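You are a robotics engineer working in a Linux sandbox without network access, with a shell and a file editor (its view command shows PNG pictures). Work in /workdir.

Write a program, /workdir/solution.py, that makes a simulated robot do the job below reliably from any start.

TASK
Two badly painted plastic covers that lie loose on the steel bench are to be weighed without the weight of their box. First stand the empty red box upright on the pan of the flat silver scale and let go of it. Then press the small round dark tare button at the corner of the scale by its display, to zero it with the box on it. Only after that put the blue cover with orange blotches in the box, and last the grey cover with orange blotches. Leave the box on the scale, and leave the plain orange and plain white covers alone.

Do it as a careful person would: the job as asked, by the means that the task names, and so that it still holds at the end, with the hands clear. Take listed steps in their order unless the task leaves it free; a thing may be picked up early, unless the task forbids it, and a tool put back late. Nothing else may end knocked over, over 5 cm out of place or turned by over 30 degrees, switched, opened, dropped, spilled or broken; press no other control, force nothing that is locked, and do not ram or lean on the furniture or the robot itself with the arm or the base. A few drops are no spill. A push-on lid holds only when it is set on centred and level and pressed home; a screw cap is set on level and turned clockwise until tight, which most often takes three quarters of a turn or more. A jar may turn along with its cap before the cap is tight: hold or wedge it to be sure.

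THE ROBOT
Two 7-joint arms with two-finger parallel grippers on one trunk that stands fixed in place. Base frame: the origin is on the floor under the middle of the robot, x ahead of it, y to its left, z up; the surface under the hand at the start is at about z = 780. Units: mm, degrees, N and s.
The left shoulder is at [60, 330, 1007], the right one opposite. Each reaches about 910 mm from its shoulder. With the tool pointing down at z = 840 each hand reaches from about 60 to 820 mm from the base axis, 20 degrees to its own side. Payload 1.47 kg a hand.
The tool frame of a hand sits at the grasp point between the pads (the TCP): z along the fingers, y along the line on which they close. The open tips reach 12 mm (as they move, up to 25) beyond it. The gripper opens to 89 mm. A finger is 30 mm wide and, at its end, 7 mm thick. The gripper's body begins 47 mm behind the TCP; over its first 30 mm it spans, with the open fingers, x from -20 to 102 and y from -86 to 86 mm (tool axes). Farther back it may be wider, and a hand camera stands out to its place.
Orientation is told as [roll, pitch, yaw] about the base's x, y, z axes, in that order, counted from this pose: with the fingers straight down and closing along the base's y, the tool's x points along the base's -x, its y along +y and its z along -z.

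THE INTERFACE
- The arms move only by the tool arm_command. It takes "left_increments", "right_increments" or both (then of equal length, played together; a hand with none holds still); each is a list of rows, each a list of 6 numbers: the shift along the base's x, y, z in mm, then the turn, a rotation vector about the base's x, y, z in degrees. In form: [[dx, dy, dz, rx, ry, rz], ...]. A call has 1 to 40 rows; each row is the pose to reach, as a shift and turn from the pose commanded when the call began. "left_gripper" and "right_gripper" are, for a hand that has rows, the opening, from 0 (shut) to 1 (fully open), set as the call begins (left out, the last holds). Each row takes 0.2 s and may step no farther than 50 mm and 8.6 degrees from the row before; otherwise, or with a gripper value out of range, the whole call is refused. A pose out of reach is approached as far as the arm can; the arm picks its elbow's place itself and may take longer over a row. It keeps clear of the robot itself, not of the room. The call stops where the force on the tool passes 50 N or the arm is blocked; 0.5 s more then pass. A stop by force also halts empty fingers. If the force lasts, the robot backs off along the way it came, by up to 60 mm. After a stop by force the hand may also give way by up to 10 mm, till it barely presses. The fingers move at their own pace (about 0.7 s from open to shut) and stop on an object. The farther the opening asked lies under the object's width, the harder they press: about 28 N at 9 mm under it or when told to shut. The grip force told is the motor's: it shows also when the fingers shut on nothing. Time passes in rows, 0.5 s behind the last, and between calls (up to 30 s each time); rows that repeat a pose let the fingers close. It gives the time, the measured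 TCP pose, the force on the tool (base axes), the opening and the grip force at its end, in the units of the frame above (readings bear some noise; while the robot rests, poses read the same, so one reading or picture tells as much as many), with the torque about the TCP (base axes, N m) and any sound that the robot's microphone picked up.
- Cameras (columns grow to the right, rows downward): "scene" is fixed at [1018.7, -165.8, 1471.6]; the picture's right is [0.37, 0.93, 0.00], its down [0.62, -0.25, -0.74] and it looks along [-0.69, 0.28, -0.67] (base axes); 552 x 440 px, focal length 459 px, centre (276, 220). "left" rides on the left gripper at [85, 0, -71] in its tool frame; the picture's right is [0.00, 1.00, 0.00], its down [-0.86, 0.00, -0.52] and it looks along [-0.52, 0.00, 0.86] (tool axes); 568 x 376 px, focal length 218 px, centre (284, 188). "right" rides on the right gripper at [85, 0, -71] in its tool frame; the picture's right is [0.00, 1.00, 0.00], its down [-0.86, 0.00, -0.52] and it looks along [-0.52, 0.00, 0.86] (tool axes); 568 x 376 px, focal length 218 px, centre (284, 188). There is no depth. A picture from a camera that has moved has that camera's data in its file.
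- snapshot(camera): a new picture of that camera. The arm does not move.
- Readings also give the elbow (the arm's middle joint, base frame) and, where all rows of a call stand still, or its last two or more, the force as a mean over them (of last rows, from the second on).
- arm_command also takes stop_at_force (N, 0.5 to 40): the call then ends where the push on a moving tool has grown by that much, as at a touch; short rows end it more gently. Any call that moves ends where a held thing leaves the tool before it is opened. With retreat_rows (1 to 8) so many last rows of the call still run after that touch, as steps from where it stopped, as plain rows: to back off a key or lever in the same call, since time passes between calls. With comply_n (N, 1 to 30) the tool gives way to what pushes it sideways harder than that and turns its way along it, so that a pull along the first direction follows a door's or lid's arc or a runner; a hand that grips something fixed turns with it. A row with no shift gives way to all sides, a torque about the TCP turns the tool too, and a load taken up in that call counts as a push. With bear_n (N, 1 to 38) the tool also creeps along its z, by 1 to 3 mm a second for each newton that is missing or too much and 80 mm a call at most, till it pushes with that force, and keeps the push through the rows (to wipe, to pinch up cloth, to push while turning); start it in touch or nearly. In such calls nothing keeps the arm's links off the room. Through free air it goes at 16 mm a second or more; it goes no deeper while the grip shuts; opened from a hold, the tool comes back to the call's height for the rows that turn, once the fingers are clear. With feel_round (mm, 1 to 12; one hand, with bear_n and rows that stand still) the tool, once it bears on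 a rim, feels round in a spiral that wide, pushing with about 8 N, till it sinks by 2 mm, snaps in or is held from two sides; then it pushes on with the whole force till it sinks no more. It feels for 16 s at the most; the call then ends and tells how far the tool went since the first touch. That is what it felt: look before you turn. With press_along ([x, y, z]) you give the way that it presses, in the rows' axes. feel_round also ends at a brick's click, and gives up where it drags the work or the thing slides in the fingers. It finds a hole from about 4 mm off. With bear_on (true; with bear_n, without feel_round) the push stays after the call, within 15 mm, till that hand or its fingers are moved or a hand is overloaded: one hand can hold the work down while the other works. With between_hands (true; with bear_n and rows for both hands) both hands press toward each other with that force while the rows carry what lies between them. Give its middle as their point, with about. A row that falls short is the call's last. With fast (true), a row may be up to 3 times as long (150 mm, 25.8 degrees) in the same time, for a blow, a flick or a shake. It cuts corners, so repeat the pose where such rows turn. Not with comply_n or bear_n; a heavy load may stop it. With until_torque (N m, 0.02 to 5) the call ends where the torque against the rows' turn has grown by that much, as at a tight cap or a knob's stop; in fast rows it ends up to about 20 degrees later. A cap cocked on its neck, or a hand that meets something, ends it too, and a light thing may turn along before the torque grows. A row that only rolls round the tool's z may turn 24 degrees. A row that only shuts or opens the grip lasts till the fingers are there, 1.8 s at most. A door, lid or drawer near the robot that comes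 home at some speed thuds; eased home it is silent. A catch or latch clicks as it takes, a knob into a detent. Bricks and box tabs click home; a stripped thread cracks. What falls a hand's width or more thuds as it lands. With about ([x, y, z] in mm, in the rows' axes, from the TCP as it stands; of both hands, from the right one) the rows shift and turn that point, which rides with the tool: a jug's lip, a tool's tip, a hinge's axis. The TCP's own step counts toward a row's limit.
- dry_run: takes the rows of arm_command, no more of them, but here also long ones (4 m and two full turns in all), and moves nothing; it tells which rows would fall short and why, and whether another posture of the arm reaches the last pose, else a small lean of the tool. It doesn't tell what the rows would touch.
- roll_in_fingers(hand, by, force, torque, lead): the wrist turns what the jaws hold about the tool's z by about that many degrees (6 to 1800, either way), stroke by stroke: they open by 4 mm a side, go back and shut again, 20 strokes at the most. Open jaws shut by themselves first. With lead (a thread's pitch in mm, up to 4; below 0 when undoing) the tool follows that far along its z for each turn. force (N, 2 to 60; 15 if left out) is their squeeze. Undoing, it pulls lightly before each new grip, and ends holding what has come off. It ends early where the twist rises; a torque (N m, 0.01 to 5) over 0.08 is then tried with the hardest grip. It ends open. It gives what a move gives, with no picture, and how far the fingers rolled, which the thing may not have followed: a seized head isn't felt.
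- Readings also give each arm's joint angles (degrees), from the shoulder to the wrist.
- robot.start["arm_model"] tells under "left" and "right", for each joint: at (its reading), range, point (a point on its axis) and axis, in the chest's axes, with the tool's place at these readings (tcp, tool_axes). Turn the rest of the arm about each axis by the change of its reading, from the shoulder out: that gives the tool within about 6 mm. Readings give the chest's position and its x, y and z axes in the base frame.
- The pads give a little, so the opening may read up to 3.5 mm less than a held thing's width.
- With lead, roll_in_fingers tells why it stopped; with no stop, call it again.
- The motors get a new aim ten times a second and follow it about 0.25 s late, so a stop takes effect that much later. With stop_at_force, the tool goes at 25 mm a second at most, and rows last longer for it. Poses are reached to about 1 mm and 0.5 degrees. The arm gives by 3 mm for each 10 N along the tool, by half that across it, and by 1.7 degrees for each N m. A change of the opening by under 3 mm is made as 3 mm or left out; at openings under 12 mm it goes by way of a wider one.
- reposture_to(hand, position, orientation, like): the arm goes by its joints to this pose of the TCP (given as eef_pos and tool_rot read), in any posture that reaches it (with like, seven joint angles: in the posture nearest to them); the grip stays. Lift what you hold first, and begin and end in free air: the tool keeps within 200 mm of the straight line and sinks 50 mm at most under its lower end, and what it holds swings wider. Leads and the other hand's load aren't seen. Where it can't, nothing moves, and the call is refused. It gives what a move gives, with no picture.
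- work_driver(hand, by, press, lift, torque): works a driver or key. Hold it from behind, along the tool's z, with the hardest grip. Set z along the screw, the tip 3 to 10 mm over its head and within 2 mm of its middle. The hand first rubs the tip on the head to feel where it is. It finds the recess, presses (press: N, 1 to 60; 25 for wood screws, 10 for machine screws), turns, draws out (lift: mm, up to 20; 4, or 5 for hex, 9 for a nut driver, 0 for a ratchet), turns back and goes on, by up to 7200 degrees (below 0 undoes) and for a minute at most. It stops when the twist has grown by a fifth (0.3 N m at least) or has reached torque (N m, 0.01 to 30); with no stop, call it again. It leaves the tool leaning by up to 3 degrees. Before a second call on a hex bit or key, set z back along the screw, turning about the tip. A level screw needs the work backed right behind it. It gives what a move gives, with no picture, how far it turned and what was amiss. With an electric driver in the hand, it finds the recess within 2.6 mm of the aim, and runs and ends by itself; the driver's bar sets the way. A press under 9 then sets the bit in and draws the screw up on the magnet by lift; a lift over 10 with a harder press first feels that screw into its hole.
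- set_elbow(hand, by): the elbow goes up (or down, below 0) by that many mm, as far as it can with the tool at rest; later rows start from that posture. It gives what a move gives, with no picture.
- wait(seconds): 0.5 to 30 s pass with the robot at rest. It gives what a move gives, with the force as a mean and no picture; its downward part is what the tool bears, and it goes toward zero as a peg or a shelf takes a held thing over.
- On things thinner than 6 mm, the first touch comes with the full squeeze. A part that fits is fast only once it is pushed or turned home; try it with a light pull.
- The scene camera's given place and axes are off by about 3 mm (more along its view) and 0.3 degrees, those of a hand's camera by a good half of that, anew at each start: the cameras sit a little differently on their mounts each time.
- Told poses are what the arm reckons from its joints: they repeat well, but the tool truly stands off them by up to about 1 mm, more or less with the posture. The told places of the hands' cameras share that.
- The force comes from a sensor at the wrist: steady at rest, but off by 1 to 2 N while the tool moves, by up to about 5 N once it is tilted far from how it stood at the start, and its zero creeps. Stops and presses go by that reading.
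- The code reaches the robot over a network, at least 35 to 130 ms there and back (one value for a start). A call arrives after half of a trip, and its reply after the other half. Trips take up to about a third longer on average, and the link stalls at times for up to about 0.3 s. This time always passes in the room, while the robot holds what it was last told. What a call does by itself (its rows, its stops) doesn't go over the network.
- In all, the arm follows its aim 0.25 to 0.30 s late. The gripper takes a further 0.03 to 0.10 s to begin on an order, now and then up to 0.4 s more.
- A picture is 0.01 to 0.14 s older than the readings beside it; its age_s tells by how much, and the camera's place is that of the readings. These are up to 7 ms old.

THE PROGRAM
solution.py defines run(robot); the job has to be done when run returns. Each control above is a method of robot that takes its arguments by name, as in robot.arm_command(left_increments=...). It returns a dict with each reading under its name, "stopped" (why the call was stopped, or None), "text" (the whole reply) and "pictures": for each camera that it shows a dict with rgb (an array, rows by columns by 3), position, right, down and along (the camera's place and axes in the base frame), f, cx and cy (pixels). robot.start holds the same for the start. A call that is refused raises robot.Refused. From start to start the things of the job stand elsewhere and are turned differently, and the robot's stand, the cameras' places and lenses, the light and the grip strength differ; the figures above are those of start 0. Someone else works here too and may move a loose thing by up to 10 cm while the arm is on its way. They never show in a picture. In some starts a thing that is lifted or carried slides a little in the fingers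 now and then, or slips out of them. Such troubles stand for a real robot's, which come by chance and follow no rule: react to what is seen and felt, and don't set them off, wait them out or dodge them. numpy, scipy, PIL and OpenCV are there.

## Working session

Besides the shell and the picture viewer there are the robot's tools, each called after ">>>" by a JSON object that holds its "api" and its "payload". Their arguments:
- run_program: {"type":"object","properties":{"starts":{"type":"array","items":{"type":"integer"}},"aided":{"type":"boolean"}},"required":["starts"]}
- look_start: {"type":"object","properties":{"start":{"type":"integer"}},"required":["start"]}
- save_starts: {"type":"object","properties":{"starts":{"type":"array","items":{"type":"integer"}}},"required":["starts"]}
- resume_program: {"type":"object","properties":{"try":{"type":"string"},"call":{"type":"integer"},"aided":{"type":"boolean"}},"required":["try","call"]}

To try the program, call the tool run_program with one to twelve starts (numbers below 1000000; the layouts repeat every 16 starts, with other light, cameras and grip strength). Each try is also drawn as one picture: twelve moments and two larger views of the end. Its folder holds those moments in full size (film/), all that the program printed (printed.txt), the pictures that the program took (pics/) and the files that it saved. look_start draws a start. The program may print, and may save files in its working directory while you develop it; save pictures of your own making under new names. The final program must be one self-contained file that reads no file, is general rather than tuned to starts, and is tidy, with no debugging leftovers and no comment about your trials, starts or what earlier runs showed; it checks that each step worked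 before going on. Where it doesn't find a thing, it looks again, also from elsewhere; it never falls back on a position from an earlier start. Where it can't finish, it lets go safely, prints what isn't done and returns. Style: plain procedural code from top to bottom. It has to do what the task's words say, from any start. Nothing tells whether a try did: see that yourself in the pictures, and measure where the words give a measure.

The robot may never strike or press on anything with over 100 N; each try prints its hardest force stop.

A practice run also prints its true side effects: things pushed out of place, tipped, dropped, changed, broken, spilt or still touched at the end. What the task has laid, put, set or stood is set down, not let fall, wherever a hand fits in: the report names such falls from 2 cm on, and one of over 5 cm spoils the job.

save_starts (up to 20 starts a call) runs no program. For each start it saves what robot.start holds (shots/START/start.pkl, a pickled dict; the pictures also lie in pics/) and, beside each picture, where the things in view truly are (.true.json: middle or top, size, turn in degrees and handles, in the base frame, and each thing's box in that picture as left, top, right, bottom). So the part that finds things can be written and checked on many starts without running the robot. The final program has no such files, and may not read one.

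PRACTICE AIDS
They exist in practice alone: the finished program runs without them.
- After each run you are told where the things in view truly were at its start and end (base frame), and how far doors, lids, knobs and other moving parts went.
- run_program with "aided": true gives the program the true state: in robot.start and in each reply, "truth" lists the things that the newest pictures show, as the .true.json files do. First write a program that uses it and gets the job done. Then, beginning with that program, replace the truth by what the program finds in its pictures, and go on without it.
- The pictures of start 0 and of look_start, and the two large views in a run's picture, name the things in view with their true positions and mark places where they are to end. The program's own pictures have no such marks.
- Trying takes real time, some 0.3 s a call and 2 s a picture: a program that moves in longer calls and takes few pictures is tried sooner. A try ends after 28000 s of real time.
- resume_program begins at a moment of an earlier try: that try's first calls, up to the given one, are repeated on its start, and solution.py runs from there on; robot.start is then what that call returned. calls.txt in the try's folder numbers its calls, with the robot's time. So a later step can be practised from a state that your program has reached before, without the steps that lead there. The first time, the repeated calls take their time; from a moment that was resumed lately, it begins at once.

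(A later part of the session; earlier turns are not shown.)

>>> {"api": "run_program", "payload": {"starts": [50,51,52,53,54,55,56,58,61], "aided": true}}

```text
start 50: the program ran to its end; ended at 324 s after 186 calls; force stops 0; side effects: none; picture: runs/016_start50/film.png
truly, at the start (base frame, mm): red reject box middle [529.0, 114.0, 807.0], turned 32.0 degrees; parts scale pan top [678.0, -90.0, 798.0], turned -90.0 degrees; parts scale tare button middle [574.0, -145.0, 799.0], slid to -0.0 (shut 0.0, open 2.0); scrapped cover middle [666.0, 147.0, 795.0], turned 90.0 degrees; scrapped cover middle [356.0, 30.0, 795.0], turned 37.0 degrees; loose bench cover middle [585.0, 330.0, 795.0], turned -10.0 degrees; parts scale middle [660.0, -90.0, 789.0], turned -90.0 degrees; tray ticket middle [600.0, -300.0, 780.0], turned -86.0 degrees
truly, at the end (base frame, mm): red reject box middle [677.0, -88.0, 825.0], turned 90.0 degrees; parts scale pan top [678.0, -90.0, 798.0], turned -90.0 degrees; parts scale tare button middle [574.0, -145.0, 799.0], slid to -0.0 (shut 0.0, open 2.0); scrapped cover middle [678.0, -112.0, 817.0], turned -19.0 degrees; scrapped cover middle [683.0, -58.0, 817.0], turned 161.0 degrees; marker pen middle [620.0, -430.0, 789.0], turned -20.0 degrees; tray ticket middle [600.0, -300.0, 780.0], turned -86.0 degrees; masking tape middle [620.0, -560.0, 792.0], turned -90.0 degrees; loose bench cover middle [580.0, 450.0, 795.0], turned -65.0 degrees; loose bench cover middle [585.0, 570.0, 795.0], turned -96.0 degrees
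truly, parts that move: parts scale tare button slides from 0 (shut) to 2 (open) mm: -0 at the start, -0 to 2 on the way, -0 at the end; stop button slides from 0 (shut) to 5 (open) mm: -0 at the start, -0 to -0 on the way, -0 at the end; zero button slides from 0 (shut) to 5 (open) mm: -0 at the start, -0 to -0 on the way, -0 at the end; speed dial turns from -90 (shut) to 90 (open) degrees: 0 at the start, 0 to 0 on the way, 0 at the end; start button slides from 0 (shut) to 5 (open) mm: -0 at the start, -0 to -0 on the way, -0 at the end; emergency stop slides from 0 (shut) to 8 (open) mm: 0 at the start, 0 to 0 on the way, 0 at the end; main switch turns from 0 (shut) to 90 (open) degrees: 90 at the start, 90 to 90 on the way, 90 at the end
Done: the box stands on the tared scale with both covers in it.

start 51: the program ran to its end; ended at 169 s after 94 calls; force stops 0; side effects: none; picture: runs/016_start51/film.png
truly, at the start (base frame, mm): red reject box middle [532.0, 52.0, 807.0], turned -157.0 degrees; parts scale pan top [628.0, -140.0, 798.0], turned -90.0 degrees; parts scale tare button middle [524.0, -195.0, 799.0], slid to -0.0 (shut 0.0, open 2.0); scrapped cover middle [492.0, 206.0, 795.0], turned -66.0 degrees; scrapped cover middle [301.0, 152.0, 795.0], turned -115.0 degrees; loose bench cover middle [535.0, 280.0, 795.0], turned -10.0 degrees; parts scale middle [610.0, -140.0, 789.0], turned -90.0 degrees; tray ticket middle [550.0, -350.0, 780.0], turned -86.0 degrees; loose bench cover middle [605.0, 330.0, 795.0], turned -85.0 degrees; loose bench cover middle [530.0, 400.0, 795.0], turned -65.0 degrees; rubber stamp middle [670.0, -310.0, 819.0], turned -90.0 degrees; unpainted cover middle [705.0, 130.0, 799.0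], turned -92.0 degrees
truly, at the end (base frame, mm): red reject box middle [628.0, -138.0, 825.0], turned -89.0 degrees; parts scale pan top [628.0, -140.0, 798.0], turned -90.0 degrees; parts scale tare button middle [524.0, -195.0, 799.0], slid to -0.0 (shut 0.0, open 2.0); scrapped cover middle [633.0, -161.0, 817.0], turned -19.0 degrees; scrapped cover middle [635.0, -100.0, 817.0], turned -49.0 degrees; tray ticket middle [550.0, -350.0, 780.0], turned -86.0 degrees; marker pen middle [570.0, -480.0, 789.0], turned -20.0 degrees; masking tape middle [570.0, -610.0, 792.0], turned -90.0 degrees; loose bench cover middle [530.0, 400.0, 795.0], turned -65.0 degrees; rubber stamp middle [670.0, -310.0, 819.0], turned -90.0 degrees
truly, parts that move: parts scale tare button slides from 0 (shut) to 2 (open) mm: -0 at the start, -0 to 2 on the way, -0 at the end; stop button slides from 0 (shut) to 5 (open) mm: -0 at the start, -0 to -0 on the way, -0 at the end; speed dial turns from -90 (shut) to 90 (open) degrees: 0 at the start, 0 to 0 on the way, 0 at the end; start button slides from 0 (shut) to 5 (open) mm: -0 at the start, -0 to -0 on the way, -0 at the end; emergency stop slides from 0 (shut) to 8 (open) mm: 0 at the start, 0 to 0 on the way, 0 at the end; main switch turns from 0 (shut) to 90 (open) degrees: 90 at the start, 90 to 90 on the way, 90 at the end; chain link slides from 0 (shut) to 1000 (open) mm: -0 at the start, -0 to -0 on the way, -0 at the end
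Done: the box stands on the tared scale with both covers in it.

start 52: the program ran to its end; ended at 174 s after 121 calls; force stops 0; side effects: none; picture: runs/016_start52/film.png
truly, at the start (base frame, mm): red reject box middle [612.0, 3.0, 807.0], turned 92.0 degrees; parts scale pan top [678.0, -190.0, 798.0], turned -90.0 degrees; parts scale tare button middle [574.0, -245.0, 799.0], slid to -0.0 (shut 0.0, open 2.0); scrapped cover middle [547.0, 135.0, 795.0], turned 145.0 degrees; scrapped cover middle [305.0, 50.0, 795.0], turned -133.0 degrees; loose bench cover middle [585.0, 230.0, 795.0], turned -10.0 degrees; parts scale middle [660.0, -190.0, 789.0], turned -90.0 degrees; tray ticket middle [600.0, -400.0, 780.0], turned -86.0 degrees; loose bench cover middle [580.0, 350.0, 795.0], turned -65.0 degrees; loose bench cover middle [655.0, 280.0, 795.0], turned -85.0 degrees; rubber stamp middle [720.0, -360.0, 819.0], turned -90.0 degrees
truly, at the end (base frame, mm): red reject box middle [678.0, -190.0, 825.0], turned 91.0 degrees; parts scale pan top [678.0, -190.0, 798.0], turned -90.0 degrees; parts scale tare button middle [574.0, -245.0, 799.0], slid to -0.0 (shut 0.0, open 2.0); scrapped cover middle [681.0, -213.0, 817.0], turned 161.0 degrees; scrapped cover middle [687.0, -159.0, 817.0], turned -49.0 degrees; tray ticket middle [600.0, -400.0, 780.0], turned -86.0 degrees; marker pen middle [620.0, -530.0, 789.0], turned -20.0 degrees; loose bench cover middle [585.0, 470.0, 795.0], turned -96.0 degrees
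truly, parts that move: parts scale tare button slides from 0 (shut) to 2 (open) mm: -0 at the start, -0 to 2 on the way, -0 at the end; start button slides from 0 (shut) to 5 (open) mm: -0 at the start, -0 to -0 on the way, -0 at the end; main switch turns from 0 (shut) to 90 (open) degrees: 90 at the start, 90 to 90 on the way, 90 at the end; stop button slides from 0 (shut) to 5 (open) mm: -0 at the start, -0 to -0 on the way, -0 at the end; zero button slides from 0 (shut) to 5 (open) mm: -0 at the start, -0 to -0 on the way, -0 at the end; speed dial turns from -90 (shut) to 90 (open) degrees: 0 at the start, 0 to 0 on the way, 0 at the end; emergency stop slides from 0 (shut) to 8 (open) mm: 0 at the start, 0 to 0 on the way, 0 at the end
Done: the box stands on the tared scale with both covers in it.

start 53: the program ran to its end; ended at 272 s after 159 calls; force stops 0; side effects: none; picture: runs/016_start53/film.png
truly, at the start (base frame, mm): red reject box middle [573.0, 128.0, 807.0], turned 85.0 degrees; parts scale pan top [628.0, -140.0, 798.0], turned -90.0 degrees; parts scale tare button middle [524.0, -195.0, 799.0], slid to -0.0 (shut 0.0, open 2.0); scrapped cover middle [355.0, 286.0, 795.0], turned 11.0 degrees; scrapped cover middle [281.0, 109.0, 795.0], turned -50.0 degrees; parts scale middle [610.0, -140.0, 789.0], turned -90.0 degrees; tray ticket middle [550.0, -350.0, 780.0], turned -86.0 degrees; rubber stamp middle [670.0, -310.0, 819.0], turned -90.0 degrees; zero button middle [809.0, -219.0, 952.0], slid to -0.0 (shut 0.0, open 5.0); stop button middle [810.0, -161.0, 891.0], slid to -0.0 (shut 0.0, open 5.0); loose bench cover middle [535.0, 280.0, 795.0], turned -10.0 degrees; start button middle [810.0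, -104.0, 891.0], slid to -0.0 (shut 0.0, open 5.0); speed dial middle [805.0, -229.0, 873.0], turned to 0.0 degrees (shut -90.0, open 90.0); unpainted cover middle [707.0, 50.0, 799.0], turned -92.0 degrees; emergency stop middle [789.0, -259.0, 828.0], slid to 0.0 (shut 0.0, open 8.0); main switch middle [805.0, -99.0, 829.0], turned to 90.0 degrees (shut 0.0, open 90.0)
truly, at the end (base frame, mm): red reject box middle [627.0, -141.0, 825.0], turned 90.0 degrees; parts scale pan top [628.0, -140.0, 798.0], turned -90.0 degrees; parts scale tare button middle [524.0, -195.0, 799.0], slid to -0.0 (shut 0.0, open 2.0); scrapped cover middle [629.0, -161.0, 817.0], turned 160.0 degrees; scrapped cover middle [627.0, -103.0, 817.0], turned -50.0 degrees; tray ticket middle [550.0, -350.0, 780.0], turned -86.0 degrees; marker pen middle [570.0, -480.0, 789.0], turned -20.0 degrees; loose bench cover middle [535.0, 520.0, 795.0], turned -96.0 degrees; masking tape middle [570.0, -610.0, 792.0], turned -90.0 degrees; loose bench cover middle [530.0, 400.0, 795.0], turned -65.0 degrees; rubber stamp middle [670.0, -310.0, 819.0], turned -90.0 degrees
truly, parts that move: parts scale tare button slides from 0 (shut) to 2 (open) mm: -0 at the start, -0 to 2 on the way, -0 at the end; zero button slides from 0 (shut) to 5 (open) mm: -0 at the start, -0 to -0 on the way, -0 at the end; stop button slides from 0 (shut) to 5 (open) mm: -0 at the start, -0 to -0 on the way, -0 at the end; start button slides from 0 (shut) to 5 (open) mm: -0 at the start, -0 to -0 on the way, -0 at the end; speed dial turns from -90 (shut) to 90 (open) degrees: 0 at the start, 0 to 0 on the way, 0 at the end; emergency stop slides from 0 (shut) to 8 (open) mm: 0 at the start, 0 to 0 on the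 way, 0 at the end; main switch turns from 0 (shut) to 90 (open) degrees: 90 at the start, 90 to 90 on the way, 90 at the end
Done: the box stands on the tared scale with both covers in it.

start 54: the program ran to its end; ended at 235 s after 134 calls; force stops 0; side effects: none; picture: runs/016_start54/film.png
truly, at the start (base frame, mm): red reject box middle [643.0, 66.0, 807.0], turned 91.0 degrees; parts scale pan top [678.0, -140.0, 798.0], turned -90.0 degrees; parts scale tare button middle [574.0, -195.0, 799.0], slid to -0.0 (shut 0.0, open 2.0); scrapped cover middle [483.0, 279.0, 795.0], turned 36.0 degrees; scrapped cover middle [361.0, 228.0, 795.0], turned 165.0 degrees; loose bench cover middle [585.0, 280.0, 795.0], turned -10.0 degrees; loose bench cover middle [580.0, 400.0, 795.0], turned -65.0 degrees; loose bench cover middle [655.0, 330.0, 795.0], turned -85.0 degrees; unpainted cover middle [755.0, 130.0, 799.0], turned -92.0 degrees; unpainted cover middle [757.0, 50.0, 799.0], turned -92.0 degrees; loose bench cover middle [665.0, 440.0, 795.0], turned -104.0 degrees
truly, at the end (base frame, mm): red reject box middle [677.0, -140.0, 825.0], turned 91.0 degrees; parts scale pan top [678.0, -140.0, 798.0], turned -90.0 degrees; parts scale tare button middle [574.0, -195.0, 799.0], slid to -0.0 (shut 0.0, open 2.0); scrapped cover middle [689.0, -138.0, 814.0], turned 70.0 degrees; scrapped cover middle [653.0, -97.0, 817.0], turned 41.0 degrees; tray ticket middle [600.0, -350.0, 780.0], turned -86.0 degrees; marker pen middle [620.0, -480.0, 789.0], turned -20.0 degrees; loose bench cover middle [585.0, 520.0, 795.0], turned -96.0 degrees
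truly, parts that move: parts scale tare button slides from 0 (shut) to 2 (open) mm: -0 at the start, -0 to 2 on the way, -0 at the end; stop button slides from 0 (shut) to 5 (open) mm: -0 at the start, -0 to -0 on the way, -0 at the end; zero button slides from 0 (shut) to 5 (open) mm: -0 at the start, -0 to -0 on the way, -0 at the end; speed dial turns from -90 (shut) to 90 (open) degrees: 0 at the start, 0 to 0 on the way, 0 at the end; start button slides from 0 (shut) to 5 (open) mm: -0 at the start, -0 to -0 on the way, -0 at the end; emergency stop slides from 0 (shut) to 8 (open) mm: 0 at the start, 0 to 0 on the way, 0 at the end; main switch turns from 0 (shut) to 90 (open) degrees: 90 at the start, 90 to 90 on the way, 90 at the end
Done: the box stands on the tared scale with both covers in it.

start 55: the program ran to its end; ended at 289 s after 176 calls; force stops 0; side effects: none; picture: runs/016_start55/film.png
truly, at the start (base frame, mm): red reject box middle [596.0, 26.0, 807.0], turned -122.0 degrees; parts scale pan top [678.0, -190.0, 798.0], turned -90.0 degrees; parts scale tare button middle [574.0, -245.0, 799.0], slid to -0.0 (shut 0.0, open 2.0); scrapped cover middle [419.0, 237.0, 795.0], turned -111.0 degrees; scrapped cover middle [322.0, 164.0, 795.0], turned 132.0 degrees; loose bench cover middle [585.0, 230.0, 795.0], turned -10.0 degrees; parts scale middle [660.0, -190.0, 789.0], turned -90.0 degrees; loose bench cover middle [580.0, 350.0, 795.0], turned -65.0 degrees; loose bench cover middle [655.0, 280.0, 795.0], turned -85.0 degrees; tray ticket middle [600.0, -400.0, 780.0], turned -86.0 degrees; unpainted cover middle [755.0, 80.0, 799.0], turned -92.0 degrees; loose bench cover middle [665.0, 390.0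, 795.0], turned -104.0 degrees; unpainted cover middle [757.0, 0.0, 799.0], turned -92.0 degrees; rubber stamp middle [720.0, -360.0, 819.0], turned -90.0 degrees; loose bench cover middle [585.0, 470.0, 795.0], turned -96.0 degrees
truly, at the end (base frame, mm): red reject box middle [677.0, -190.0, 825.0], turned -89.0 degrees; parts scale pan top [678.0, -190.0, 798.0], turned -90.0 degrees; parts scale tare button middle [574.0, -245.0, 799.0], slid to -0.0 (shut 0.0, open 2.0); scrapped cover middle [691.0, -182.0, 814.0], turned 67.0 degrees; scrapped cover middle [659.0, -227.0, 815.0], turned 138.0 degrees; tray ticket middle [600.0, -400.0, 780.0], turned -86.0 degrees; marker pen middle [620.0, -530.0, 789.0], turned -20.0 degrees; loose bench cover middle [585.0, 470.0, 795.0], turned -96.0 degrees
truly, parts that move: parts scale tare button slides from 0 (shut) to 2 (open) mm: -0 at the start, -0 to 1.5 on the way, -0 at the end; stop button slides from 0 (shut) to 5 (open) mm: -0 at the start, -0 to -0 on the way, -0 at the end; start button slides from 0 (shut) to 5 (open) mm: -0 at the start, -0 to -0 on the way, -0 at the end; speed dial turns from -90 (shut) to 90 (open) degrees: 0 at the start, 0 to 0 on the way, 0 at the end; emergency stop slides from 0 (shut) to 8 (open) mm: 0 at the start, 0 to 0 on the way, 0 at the end; main switch turns from 0 (shut) to 90 (open) degrees: 90 at the start, 90 to 90 on the way, 90 at the end
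Done: the box stands on the tared scale with both covers in it.

start 56: the program ran to its end; ended at 220 s after 133 calls; force stops 0; side effects: none; picture: runs/016_start56/film.png
truly, at the start (base frame, mm): red reject box middle [409.0, 43.0, 807.0], turned 176.0 degrees; parts scale pan top [578.0, -140.0, 798.0], turned -90.0 degrees; parts scale tare button middle [474.0, -195.0, 799.0], slid to -0.0 (shut 0.0, open 2.0); scrapped cover middle [456.0, 218.0, 795.0], turned -161.0 degrees; scrapped cover middle [251.0, 175.0, 795.0], turned 154.0 degrees; loose bench cover middle [485.0, 280.0, 795.0], turned -10.0 degrees; parts scale middle [560.0, -140.0, 789.0], turned -90.0 degrees; loose bench cover middle [555.0, 330.0, 795.0], turned -85.0 degrees; loose bench cover middle [480.0, 400.0, 795.0], turned -65.0 degrees; unpainted cover middle [655.0, 130.0, 799.0], turned -92.0 degrees; unpainted cover middle [657.0, 50.0, 799.0], turned -92.0 degrees; zero button middle [760.0, -219.0, 952.0], slid to -0.0 (shut 0.0, open 5.0)
truly, at the end (base frame, mm): red reject box middle [579.0, -141.0, 825.0], turned -89.0 degrees; parts scale pan top [578.0, -140.0, 798.0], turned -90.0 degrees; parts scale tare button middle [474.0, -195.0, 799.0], slid to -0.0 (shut 0.0, open 2.0); scrapped cover middle [582.0, -161.0, 817.0], turned -19.0 degrees; scrapped cover middle [585.0, -107.0, 817.0], turned 161.0 degrees; tray ticket middle [500.0, -350.0, 780.0], turned -86.0 degrees; marker pen middle [520.0, -480.0, 789.0], turned -20.0 degrees; loose bench cover middle [485.0, 520.0, 795.0], turned -96.0 degrees; loose bench cover middle [480.0, 400.0, 795.0], turned -65.0 degrees; masking tape middle [520.0, -610.0, 792.0], turned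 -90.0 degrees; rubber stamp middle [620.0, -310.0, 819.0], turned -90.0 degrees; loose bench cover middle [560.0, 550.0, 795.0], turned -82.0 degrees; ink pad middle [675.0, -418.0, 788.0], turned -90.0 degrees; loose bench cover middle [565.0, 440.0, 795.0], turned -104.0 degrees; parts scale middle [560.0, -140.0, 789.0], turned -90.0 degrees; loose bench cover middle [485.0, 280.0, 795.0], turned -10.0 degrees
truly, parts that move: parts scale tare button slides from 0 (shut) to 2 (open) mm: -0 at the start, -0 to 2 on the way, -0 at the end; zero button slides from 0 (shut) to 5 (open) mm: -0 at the start, -0 to -0 on the way, -0 at the end; stop button slides from 0 (shut) to 5 (open) mm: -0 at the start, -0 to -0 on the way, -0 at the end; speed dial turns from -90 (shut) to 90 (open) degrees: 0 at the start, 0 to 0 on the way, 0 at the end; start button slides from 0 (shut) to 5 (open) mm: -0 at the start, -0 to -0 on the way, -0 at the end; emergency stop slides from 0 (shut) to 8 (open) mm: 0 at the start, 0 to 0 on the way, 0 at the end; main switch turns from 0 (shut) to 90 (open) degrees: 90 at the start, 90 to 90 on the way, 90 at the end
Done: the box stands on the tared scale with both covers in it.

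start 58: the program ran to its end; ended at 165 s after 103 calls; force stops 0; side effects: none; picture: runs/016_start58/film.png
truly, at the start (base frame, mm): red reject box middle [434.0, 43.0, 807.0], turned 24.0 degrees; parts scale pan top [578.0, -190.0, 798.0], turned -90.0 degrees; parts scale tare button middle [474.0, -245.0, 799.0], slid to -0.0 (shut 0.0, open 2.0); scrapped cover middle [394.0, 190.0, 795.0], turned -173.0 degrees; scrapped cover middle [274.0, 111.0, 795.0], turned -32.0 degrees; loose bench cover middle [485.0, 230.0, 795.0], turned -10.0 degrees; parts scale middle [560.0, -190.0, 789.0], turned -90.0 degrees; loose bench cover middle [555.0, 280.0, 795.0], turned -85.0 degrees; loose bench cover middle [480.0, 350.0, 795.0], turned -65.0 degrees; unpainted cover middle [655.0, 80.0, 799.0], turned -92.0 degrees; tray ticket middle [500.0, -400.0, 780.0], turned -86.0 degrees; unpainted cover middle [657.0, 0.0, 799.0], turned -92.0 degrees; rubber stamp middle [620.0, -360.0, 819.0], turned -90.0 degrees; zero button middle [760.0, -269.0, 952.0], slid to -0.0 (shut 0.0, open 5.0)
truly, at the end (base frame, mm): red reject box middle [569.0, -193.0, 825.0], turned 94.0 degrees; parts scale pan top [578.0, -190.0, 798.0], turned -90.0 degrees; parts scale tare button middle [474.0, -245.0, 799.0], slid to -0.0 (shut 0.0, open 2.0); scrapped cover middle [576.0, -220.0, 817.0], turned 164.0 degrees; scrapped cover middle [582.0, -163.0, 817.0], turned -32.0 degrees; tray ticket middle [500.0, -400.0, 780.0], turned -86.0 degrees; marker pen middle [520.0, -530.0, 789.0], turned -20.0 degrees; loose bench cover middle [485.0, 470.0, 795.0], turned -96.0 degrees; rubber stamp middle [620.0, -360.0, 819.0], turned -90.0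 degrees; loose bench cover middle [480.0, 350.0, 795.0], turned -65.0 degrees; parts scale middle [560.0, -190.0, 789.0], turned -90.0 degrees; masking tape middle [520.0, -660.0, 792.0], turned -90.0 degrees; loose bench cover middle [560.0, 500.0, 795.0], turned -82.0 degrees; ink pad middle [675.0, -468.0, 788.0], turned -90.0 degrees; loose bench cover middle [565.0, 390.0, 795.0], turned -104.0 degrees
truly, parts that move: parts scale tare button slides from 0 (shut) to 2 (open) mm: -0 at the start, -0 to 1.5 on the way, -0 at the end; zero button slides from 0 (shut) to 5 (open) mm: -0 at the start, -0 to -0 on the way, -0 at the end; stop button slides from 0 (shut) to 5 (open) mm: -0 at the start, -0 to -0 on the way, -0 at the end; speed dial turns from -90 (shut) to 90 (open) degrees: 0 at the start, 0 to 0 on the way, 0 at the end; start button slides from 0 (shut) to 5 (open) mm: -0 at the start, -0 to -0 on the way, -0 at the end; emergency stop slides from 0 (shut) to 8 (open) mm: 0 at the start, 0 to 0 on the way, 0 at the end; main switch turns from 0 (shut) to 90 (open) degrees: 90 at the start, 90 to 90 on the way, 90 at the end
Done: the box stands on the tared scale with both covers in it.

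start 61: the program ran to its end; ended at 205 s after 122 calls; force stops 0; side effects: none; picture: runs/016_start61/film.png
truly, at the start (base frame, mm): red reject box middle [534.0, 139.0, 807.0], turned -21.0 degrees; parts scale pan top [628.0, -90.0, 798.0], turned -90.0 degrees; parts scale tare button middle [524.0, -145.0, 799.0], slid to -0.0 (shut 0.0, open 2.0); scrapped cover middle [356.0, 126.0, 795.0], turned -41.0 degrees; scrapped cover middle [269.0, 98.0, 795.0], turned 39.0 degrees; parts scale middle [610.0, -90.0, 789.0], turned -90.0 degrees; loose bench cover middle [535.0, 330.0, 795.0], turned -10.0 degrees; tray ticket middle [550.0, -300.0, 780.0], turned -86.0 degrees; rubber stamp middle [670.0, -260.0, 819.0], turned -90.0 degrees; loose bench cover middle [530.0, 450.0, 795.0], turned -65.0 degrees; loose bench cover middle [605.0, 380.0, 795.0], turned -85.0 degrees; zero button middle [810.0, -169.0, 952.0], slid to -0.0 (shut 0.0, open 5.0); stop button middle [810.0, -111.0, 891.0], slid to -0.0 (shut 0.0, open 5.0); start button middle [810.0, -54.0, 891.0], slid to -0.0 (shut 0.0, open 5.0); speed dial middle [805.0, -179.0, 873.0], turned to 0.0 degrees (shut -90.0, open 90.0); unpainted cover middle [707.0, 100.0, 799.0], turned -92.0 degrees
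truly, at the end (base frame, mm): red reject box middle [628.0, -89.0, 825.0], turned -90.0 degrees; parts scale pan top [628.0, -90.0, 798.0], turned -90.0 degrees; parts scale tare button middle [524.0, -145.0, 799.0], slid to -0.0 (shut 0.0, open 2.0); scrapped cover middle [630.0, -113.0, 817.0], turned -20.0 degrees; scrapped cover middle [641.0, -58.0, 817.0], turned 146.0 degrees; marker pen middle [570.0, -430.0, 789.0], turned -20.0 degrees; tray ticket middle [550.0, -300.0, 780.0], turned -86.0 degrees; masking tape middle [570.0, -560.0, 792.0], turned -90.0 degrees; loose bench cover middle [530.0, 450.0, 795.0], turned -65.0 degrees; loose bench cover middle [535.0, 570.0, 795.0], turned -96.0 degrees; loose bench cover middle [535.0, 330.0, 795.0], turned -10.0 degrees
truly, parts that move: parts scale tare button slides from 0 (shut) to 2 (open) mm: -0 at the start, -0 to 2 on the way, -0 at the end; zero button slides from 0 (shut) to 5 (open) mm: -0 at the start, -0 to -0 on the way, -0 at the end; stop button slides from 0 (shut) to 5 (open) mm: -0 at the start, -0 to -0 on the way, -0 at the end; start button slides from 0 (shut) to 5 (open) mm: -0 at the start, -0 to -0 on the way, -0 at the end; speed dial turns from -90 (shut) to 90 (open) degrees: 0 at the start, 0 to 0 on the way, 0 at the end; emergency stop slides from 0 (shut) to 8 (open) mm: 0 at the start, 0 to 0 on the way, 0 at the end; main switch turns from 0 (shut) to 90 (open) degrees: 90 at the start, 90 to 90 on the way, 90 at the end
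Done: the box stands on the tared scale with both covers in it.
```

```bash
cd /workdir && wc dev/main.py && cat dev/build.sh && sed -n 1,420p dev/main.py
```

```text
  941  5645 43987 dev/main.py
cd /workdir
if [ "$1" = final ]; then cp dev/main.py solution.py
elif [ -n "$1" ]; then (cat dev/main.py dev/log.py; echo "$2"; cat dev/fault_$1.py) > solution.py
else cat dev/main.py dev/log.py > solution.py; fi
python3 -c "import ast;ast.parse(open('solution.py').read())"
"""Weigh two badly painted covers in the red box: box on the scale, tare, blue cover, grey cover.

Units are mm and degrees. A pose is the array [x, y, z, yaw]. That of the box or a cover is the
middle of its foot and the heading of its long side; that of the scale is the middle of its pan,
heading away from the display; that of a tool is its TCP, with the fingers straight down.
The right hand does the job. The left one only brings it what lies beyond its reach.
"""
import cv2
import numpy as np
from scipy import ndimage
from scipy.spatial.transform import Rotation

BENCH_Z = 780.0
PAN_Z = BENCH_Z + 18.0
BOX_HALF, BOX_HEIGHT, BOX_WALL, BOX_FLOOR = np.array([85.0, 62.5]), 55.0, 3.5, 4.0
COVER_HALF, COVER_HEIGHT = np.array([36.0, 12.5]), 31.0

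# Places on the scale, from the middle of its pan.
SCALE_MIDDLE, SCALE_HALF = np.array([-18.0, 0.0]), np.array([110.0, 85.0])
BUTTON = np.array([-104.0, -55.0, 3.0])
DISPLAY, DISPLAY_HALF = np.array([-104.0, 0.0, 0.5]), np.array([12.0, 30.0])
ZERO = np.array([-101.5, 8.5, 0.5])     # where a single digit stands on the display

# A shape is a list of convex parts, each given by its corners. A cover is an arch with open ends.
BOX_SHAPE = np.array([[[sx * (BOX_HALF[0] - a - inset), sy * (BOX_HALF[1] - b - inset), z]
                       for sx in (-1, 1) for sy in (-1, 1) for a, b in ((0, 5), (5, 0))
                       for z, inset in ((0, 2), (BOX_HEIGHT, 0))]])
ARCH = [(-12.5, 1), (-12.5, 23), (-7, COVER_HEIGHT), (7, COVER_HEIGHT), (12.5, 23), (12.5, 1)]
COVER_SHAPE = np.array([[[sx * COVER_HALF[0], y, z] for sx in (-1, 1) for y, z in strip]
                        for strip in zip(ARCH, ARCH[1:])])
UPTURNED_COVER_SHAPE = COVER_SHAPE * [1, 1, -1] + [0, 0, COVER_HEIGHT + 1]
LYING_COVER_SHAPE = np.array([[[sx * COVER_HALF[0], sy * y, z] for sx in (-1, 1) for sy in (-1, 1)
                               for y, z in ((12, 1), (15, 12), (11, 25))]])

FULL_OPENING = 89.0
SQUEEZE = 4.5           # how far under a thing's width the fingers are sent
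TIP = 25.0              # how far the nearly shut fingertips reach beyond the TCP
CAMERA = (-85.0, 0.0)   # where a hand's camera stands out from the tool
REACH = 697.0           # from the shoulder's axis, with the tool straight down
WRIST_RANGE = 155.0     # usable turn of the last joint, to either side
HOVER = 115.0           # the TCP's height over a thing's foot, to look at it
CLEARANCE = 30.0        # under a carried thing, enough also if it slides down in the fingers
SAFE_Z = BENCH_Z + HOVER
TRIES = 6               # at picking a thing up
ROUNDS = 20             # steps in all, with those done over again
PARK = {"left": (260.0, 520.0, 1100.0), "right": (320.0, -400.0, 1060.0)}
LOOKOUTS = [("right", (400, -20, 1060, -15)), ("right", (520, 20, 1000, -70)), ("left", (370, 230, 1060, 20)),
            ("left", (540, 250, 1010, 60)), ("right", (290, -60, 1040, -60)), ("right", (480, -280, 1040, -30))]
NAMES = {"scale": "scale", "box": "red box", "blue": "blue cover", "grey": "grey cover"}
COVERS = ["blue", "grey"]
STEPS = ["stand the red box on the scale", "tare the scale", "put the blue cover in the box",
         "put the grey cover in the box"]

now = {}          # the newest readings
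known = {}        # "scale", "box", "blue", "grey" -> the pose at which it was last seen
fallen = set()    # the things that have slipped out of the fingers, and may lie any way up
bench_grey = {}   # camera -> the colour of the bare bench in its pictures


# ---------------------------------------------------------------- geometry

def wrap(angle, period=360.0):
    return (angle + period / 2) % period - period / 2


def apart(a, b):
    return np.linalg.norm(np.subtract(a[:2], b[:2]))


def at_height(pose, z):
    return np.array([pose[0], pose[1], z, pose[3]])


def turned(points, angle):
    """Points turned about z."""
    points = np.array(points, float)
    c, s = np.cos(np.radians(angle)), np.sin(np.radians(angle))
    points[..., :2] = points[..., :2] @ np.array([[c, s], [-s, c]])
    return points


def to_base(frame, local):
    """Points (2 or 3 numbers each) or a pose, given in the frame of a pose, in the base frame."""
    local = turned(local, frame[3])
    return local + frame[:local.shape[-1]]


def to_local(frame, points):
    points = np.asarray(points, float)
    return turned(points - frame[:points.shape[-1]], -frame[3])


def grid(xs, ys, z=0.0):
    x, y = np.meshgrid(xs, ys, indexing="ij")
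    return np.stack([x, y, np.full(x.shape, z)], axis=-1)


def ring(radius):
    angles = np.linspace(0, 2 * np.pi, 16, endpoint=False)
    return radius * np.stack([np.cos(angles), np.sin(angles), 0 * angles], axis=-1)


def border(half, z=0.0):
    """Points along the sides of a rectangle about the origin, at a height."""
    square = grid(np.linspace(-1, 1, 25), np.linspace(-1, 1, 25), 1.0)
    return square[np.abs(square[..., :2]).max(axis=-1) == 1] * [*half, z]


def outside_by(points, half):
    """How far points lie outside a rectangle about the origin; negative inside."""
    excess = np.abs(np.asarray(points)[..., :2]) - half
    return np.linalg.norm(np.maximum(excess, 0), axis=-1) + np.minimum(excess.max(axis=-1), 0)


def climb(score, pose, step):
    """The pose nearby with the best score, and that score: a pattern search in x, y and yaw."""
    moves = np.array([[1, 0, 0, 0], [0, 1, 0, 0], [0.7, 0.7, 0, 0], [0.7, -0.7, 0, 0], [0, 0, 0, 1]])
    best = score(pose)
    while step > 0.3:
        improved = False
        for shift in step * np.vstack([moves, -moves]):
            value = score(pose + shift)
            if value > best:
                pose, best, improved = pose + shift, value, True
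        if not improved:
            step /= 2
    return pose, best


def in_box(place):
    return "box" in known and outside_by(to_local(known["box"], place[:2]), BOX_HALF) < -11


def box_rim():
    return to_base(known["box"], border(BOX_HALF - BOX_WALL / 2, BOX_HEIGHT))


def covers_in_box():
    return [colour for colour in COVERS if colour in known and in_box(known[colour])]


def level_under(kind, place):
    """The height of what a thing rests on at that place."""
    if kind != "box" and in_box(place):
        return known["box"][2] + BOX_FLOOR
    if "scale" in known and outside_by(to_local(known["scale"], place[:2]) - SCALE_MIDDLE, SCALE_HALF) < 0:
        return PAN_Z
    return BENCH_Z


# ---------------------------------------------------------------- seeing

def project(view, points):
    """The array indices (column, row) at which points of the base frame show."""
    offset = np.asarray(points, float) - view["position"]
    zoom = view["f"] / np.maximum(offset @ view["along"], 1.0)
    return np.stack([view["cx"] - 0.5 + zoom * (offset @ view["right"]),
                     view["cy"] - 0.5 + zoom * (offset @ view["down"])], axis=-1)


def back_project(view, mask, z):
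    """Where the rays through a mask's pixels meet the level z."""
    rays = (view["along"] + np.outer((columns + 0.5 - view["cx"]) / view["f"], view["right"])
            + np.outer((rows + 0.5 - view["cy"]) / view["f"], view["down"]))
    return (view["position"] + rays * ((z - view["position"][2]) / np.minimum(rays[:, 2:], -1e-3)))[:, :2]


def sample(view, name, points):
    """One of a view's maps at points of the base frame; 0 beyond the picture."""
    pixels = project(view, points)
    return ndimage.map_coordinates(view[name], [pixels[..., 1], pixels[..., 0]], np.float32, order=1)


def grow(mask, pixels):
    return cv2.dilate(mask.astype(np.uint8), np.ones((2 * pixels + 1,) * 2, np.uint8)) > 0


def without_specks(mask):
    return cv2.morphologyEx(mask.astype(np.uint8), cv2.MORPH_OPEN, np.ones((3, 3), np.uint8)) > 0


def commonest_grey(picture, rgb):
    """The colour of the bare bench: the commonest pale tint among the pixels that show the work area."""
    high, low = rgb.max(axis=2), rgb.min(axis=2)
    pale = (low > 60) & (high < 250) & (high < 1.9 * low)
    on_bench = outside_by(back_project(picture, pale, BENCH_Z) - [480, 0], np.array([220, 600])) < 0
    colours = rgb[pale][on_bench] if on_bench.sum() > 2000 else rgb[pale]
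    tints = np.log(colours[:, [0, 2]] / colours[:, [1]])
    tint = np.median(tints, axis=0)
    for width in (0.1, 0.06, 0.04):
        near = np.linalg.norm(tints - tint, axis=1) < width
        tint = np.median(tints[near], axis=0)
    return np.median(colours[near, 1]) * np.exp([tint[0], 0, tint[1]])


def make_view(camera, picture):
    """A picture with its colour maps, all taken against the grey of the bench."""
    rgb = cv2.GaussianBlur(picture["rgb"].astype(np.float32), (0, 0), 0.6) + 4
    if camera not in bench_grey:
        bench_grey[camera] = commonest_grey(picture, rgb)
    r, light, b = np.moveaxis(np.log(rgb / bench_grey[camera]), 2, 0)
    redness, blueness = r - light, b - light
    magenta = redness + blueness
    red = (redness > 0.5) & (redness + 2 * blueness > 0.5) & (r > -1.3)
    lit = red | (np.maximum(r, np.maximum(light, b)) > -0.8)
    shaded = ~(red | (light > -0.55)) & (light > -1.5)
    if camera != "scene":                       # the gripper's body and its black fingers hide a part
        lit[int(0.9 * len(lit)):] = False
        parts = cv2.connectedComponents(without_specks(~lit).astype(np.uint8))[1]
        shaded &= parts != parts[-1, 0]
    orange = lit & ~red & (redness > 0.36) & (blueness < -0.15) & (magenta > 0.1)
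    yellow = lit & ~red & ~orange & (blueness < -0.4)
    pale = lit & ~grow(red | orange | yellow, 1)
    pink = pale & (magenta > 0.07) & (redness > 0.07)
    return dict(
        picture, light=light, lit=lit, red=red & lit, orange=orange, yellow=yellow, pink=pink,
        blue=pale & (blueness > 0.09) & (blueness < 0.6),
        blotch=pink & (redness - blueness > 0.2) & (blueness < -0.035) & (light > -0.7),
        dim=shaded & ~(orange | yellow) & (blueness < 0.6),
        green=(magenta < -0.07) & (redness < 0.04) & (blueness < -0.03) & (blueness > -0.3) & (light > -0.5),
        bare=lit & (np.abs(redness) < 0.12) & (np.abs(blueness) < 0.09) & (np.abs(light) < 0.45))


def look(robot, camera):
    return make_view(camera, robot.snapshot(camera=camera)["pictures"][camera])


def silhouette(view, shape, pose):
    """The window of the picture round a shape at a pose, its mask there, and about its whole area."""
    parts = project(view, to_base(pose, shape)).astype(np.float32)
    hull = cv2.convexHull(parts.reshape(-1, 2))[:, 0]
    size = np.array(view["lit"].shape[::-1])
    low = np.clip(hull.min(axis=0) - 8, 0, size - 1).astype(int)
    high = np.clip(hull.max(axis=0) + 9, low + 1, size).astype(int)
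    mask = np.zeros((high - low)[::-1], np.uint8)
    for corners in np.round(np.clip(parts - low, -4000, 4000) * 16).astype(np.int32):
        cv2.fillConvexPoly(mask, cv2.convexHull(corners), 1, shift=4)
    return np.s_[low[1]:high[1], low[0]:high[0]], mask > 0, max(cv2.contourArea(hull), 1.0)


def support(view, shape, evidence):
    """The function that tells how much evidence a shape's outline holds at a pose."""
    def score(pose):
        window, mask, _ = silhouette(view, shape, pose)
        return evidence[window][mask].sum()
    return score


def fit_pose(kind, score, middle, z, guess):
    """A thing's pose near a place with the best score; in doubt, that near the guess.

    Its foot is at z, or with z None on whatever lies under it."""
    foot = level_under(kind, middle) if z is None else z
    starts = sorted((np.array([*middle, foot, yaw]) for yaw in range(0, 180, 15)), key=score)
    pose, best = max((climb(score, start, 8.0) for start in starts[-3:]), key=lambda fit: fit[1])
    if z is None and level_under(kind, pose) != foot:
        pose, best = climb(score, at_height(pose, level_under(kind, pose)), 4.0)
    if guess is not None and apart(guess, middle) < (100 if kind == "box" else 30):
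        near, value = climb(score, at_height(guess, level_under(kind, guess) if z is None else z), 4.0)
        if value > 0.98 * best and (z is not None or near[2] == level_under(kind, near)):
            return near
    return pose


def blobs(view, mask, z, least, most):
    """The mask's connected parts over the bench that are of a fitting size on the level z, with their middles."""
    count, labels, stats, _ = cv2.connectedComponentsWithStats(mask.astype(np.uint8))
    for label in range(1, count):
        if stats[label, cv2.CC_STAT_AREA] >= 25:
            middle, size, _ = cv2.minAreaRect(back_project(view, labels == label, z).astype(np.float32))
            if least < max(size) < most and 100 < middle[0] < 900 and abs(middle[1]) < 750:
                yield labels == label, np.array(middle)


def spot_box(view, z, guess):
    """Yield (pose, merit) for what looks like the red box."""
    for blob, middle in blobs(view, grow(view["red"], 2), (z or BENCH_Z) + BOX_HEIGHT / 2, 90, 420):
        filled = np.zeros(blob.shape, np.uint8)
        cv2.fillConvexPoly(filled, cv2.convexHull(cv2.findNonZero((blob & view["red"]).astype(np.uint8))), 1)
        evidence = np.where(filled, 1.0, -1.0 * view["lit"])
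        pose = fit_pose("box", support(view, BOX_SHAPE, evidence), middle, z, guess)
        window, mask, area = silhouette(view, BOX_SHAPE, pose)
        inside = np.count_nonzero(filled[window][mask])
        overlap = inside / (np.count_nonzero(filled) + np.count_nonzero(evidence[window][mask] < 0))
        expected = guess is not None and apart(guess, pose) < 20 and abs(wrap(guess[3] - pose[3], 180)) < 15
        if overlap > 0.75 and inside > (0.25 if expected else 0.7) * area:
            yield pose, overlap * min(1.0, inside / area)


def spot_cover(view, colour, upturned):
    """Yield (pose, merit) for what looks like the blue or the grey cover with orange blotches.

    An upturned one shows its dim inside between two painted edges."""
    paint = view["blue" if colour == "blue" else "blotch"]
    other = (view["red"] | view["orange"] | view["yellow"] | view["blue"] | view["blotch"]) & ~paint
    dim = view["dim"] & upturned
    evidence = np.select([paint, other, dim, view["pink"], view["lit"]], [1.0, -1.0, 0.6, 0.3, -0.4])
    seeds = paint & grow(without_specks(dim), 4) if upturned else without_specks(paint)
    for _, middle in blobs(view, grow(seeds, 3), BENCH_Z + COVER_HEIGHT / 2, 20, 170):
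        if upturned and apart(known[colour], middle) > 250:
            continue
        shape = UPTURNED_COVER_SHAPE if upturned else COVER_SHAPE
        pose = fit_pose(colour, support(view, shape, evidence), middle, None, known.get(colour))
        on_its_side, value = climb(support(view, LYING_COVER_SHAPE, evidence), pose, 4.0)
        if value > 1.05 * support(view, shape, evidence)(pose):
            pose, shape = on_its_side, LYING_COVER_SHAPE
        window, mask, area = silhouette(view, shape, pose)
        inner, around = mask & (view["lit"] | dim)[window], grow(mask, 6) & ~grow(mask, 2)
        if np.count_nonzero(inner) < 0.55 * area:
            continue
        painted, pink, orange, hollow, fill = (
            pixels[window][inner].mean() for pixels in (paint, view["pink"], view["orange"], dim, evidence > 0))
        spill = (paint | view["pink"] | view["orange"] | view["yellow"] | ~view["lit"] & upturned)[window][around].mean()
        if not in_box(pose):
            spill += 0.7 * view["red"][window][around].mean()       # the label on the box's wall looks pink
            spill += 0.2 * (level_under(colour, pose) == PAN_Z)     # and so does its mirror image in the scale
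        plausible = hollow > 0.3 and painted > 0.03 if upturned else min(painted, pink) > 0.15
        if plausible and fill - spill > 0.45 and orange < 0.12:
            yield pose, (fill - spill) * min(1.0, np.count_nonzero(inner) / area)


def scale_marks(view, pose):
    """How much darker than their surroundings the button is at this pose, and how much greener the display."""
    disc = sample(view, "light", to_base(pose, BUTTON + np.vstack([ring(6.0), ring(8.0)])))
    around = sample(view, "light", to_base(pose, BUTTON + np.vstack([ring(11.5), ring(14.0)])))
    patch = grid(np.linspace(-17, 17, 18), np.linspace(-35, 35, 36))
    within = outside_by(patch, DISPLAY_HALF) < 0
    green = sample(view, "green", to_base(pose, DISPLAY + patch))
    return around.mean() - around.std() / 2 - disc.mean(), green[within].mean() - green[~within].mean()


def spot_scale(view):
    """Yield (pose, merit) for what looks like the scale: a dark round button beside a green display."""
    def scale_at(display):
        return to_base(display, [-DISPLAY[0], -DISPLAY[1], 0, 0])

    def score(display):
        dark, green = scale_marks(view, scale_at(display))
        return min(dark, 1.2) + 2 * green

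    for _, middle in blobs(view, grow(view["green"], 1), PAN_Z, 40, 90):
        start = max((np.array([*middle, PAN_Z, yaw]) for yaw in range(-180, 180, 6)), key=score)
        pose = scale_at(climb(score, start, 4.0)[0])
        dark, green = scale_marks(view, pose)
        if dark > 0.18 and green > 0.45:
            yield pose, green


def spot(view, kind):
    """All sightings of a thing at rest, as (pose, merit)."""
    if kind == "scale":
        return list(spot_scale(view))
    if kind == "box":
        return list(spot_box(view, None, known.get(kind)))
    return [*spot_cover(view, kind, False), *(spot_cover(view, kind, True) if kind in fallen else [])]


def see(views, kind):
    """Note where the views show a thing at rest. False if they don't.

    A sighting counts for more if it is good, from close by, and near where the thing was."""
    hits = [(merit - np.linalg.norm(view["position"] - pose[:3]) / 4000
             - min(apart(pose, known.get(kind, pose)), 90) / 600, pose)
            for view in views for pose, merit in spot(view, kind)]
    if hits:
        known[kind] = max(hits, key=lambda hit: hit[0])[1]
    return bool(hits)


def reads_zero(view):
    """Whether the display shows zero: a ring, hollow in its middle, with no other sign before it."""
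    def light_at(points):
        return sample(view, "light", to_base(known["scale"], ZERO + points))

    oval = ring(1.0) * [6.8, 4.0, 0]
    shift = min(grid(np.arange(-2, 2.1, 0.5), np.arange(-2, 2.1, 0.5)).reshape(-1, 3),
                key=lambda shift: light_at(oval + shift).mean())
    before = light_at(grid(np.arange(-5, 5.1), np.arange(8.5, 18)) + shift)
    stroke = light_at(oval + shift)
    contrast = light_at(oval * [1, 2.1, 1] + shift)[[3, 4, 5, 11, 12, 13]].mean() - stroke.mean()
    hollow = light_at(shift[None])[0] - stroke[[4, 12]].mean()
    unevenness = (np.median(before) - before.min())
    return contrast > 0.1 and hollow > 0.15 * contrast and unevenness < 0.5 * contrast and stroke.std() < 0.45 * contrast


def clutter(view, kind):
    """Points on top of the other things round this one."""
    def tops(places, z):
        return np.column_stack([places, np.full(len(places), z)])

    others = np.ones(view["lit"].shape, bool)
    window, mask, _ = silhouette(view, BOX_SHAPE if kind == "box" else COVER_SHAPE, known[kind])
    others[window] = ~grow(mask, 5)
    foot = known[kind][2]
    covers = others & without_specks(view["orange"] | view["blue"] | view["blotch"])
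    bins = others & without_specks(view["yellow"])
    points = [tops(back_project(view, covers, foot + 20)[::5], foot + COVER_HEIGHT),
              tops(back_project(view, bins, BENCH_Z + 40)[::5], BENCH_Z + BOX_HEIGHT)]
    if kind != "box":
        points.append(box_rim())
        if foot < PAN_Z:
            points.append(to_base(known["scale"], border(SCALE_HALF) + [*SCALE_MIDDLE, 0]))
    return np.vstack(points)


# ---------------------------------------------------------------- moving

def tool_pose(hand):
    return np.array([*now[hand + "_eef_pos"], now[hand + "_tool_rot"][2]])


def shoulder(hand):
    return np.add(now["arm_model"][hand]["point"][0], now["chest position"])[:2]


def bearing(hand, place):
    """The direction from a hand's shoulder to a place."""
    x, y = place[:2] - shoulder(hand)
    return np.degrees(np.arctan2(y, x))
```

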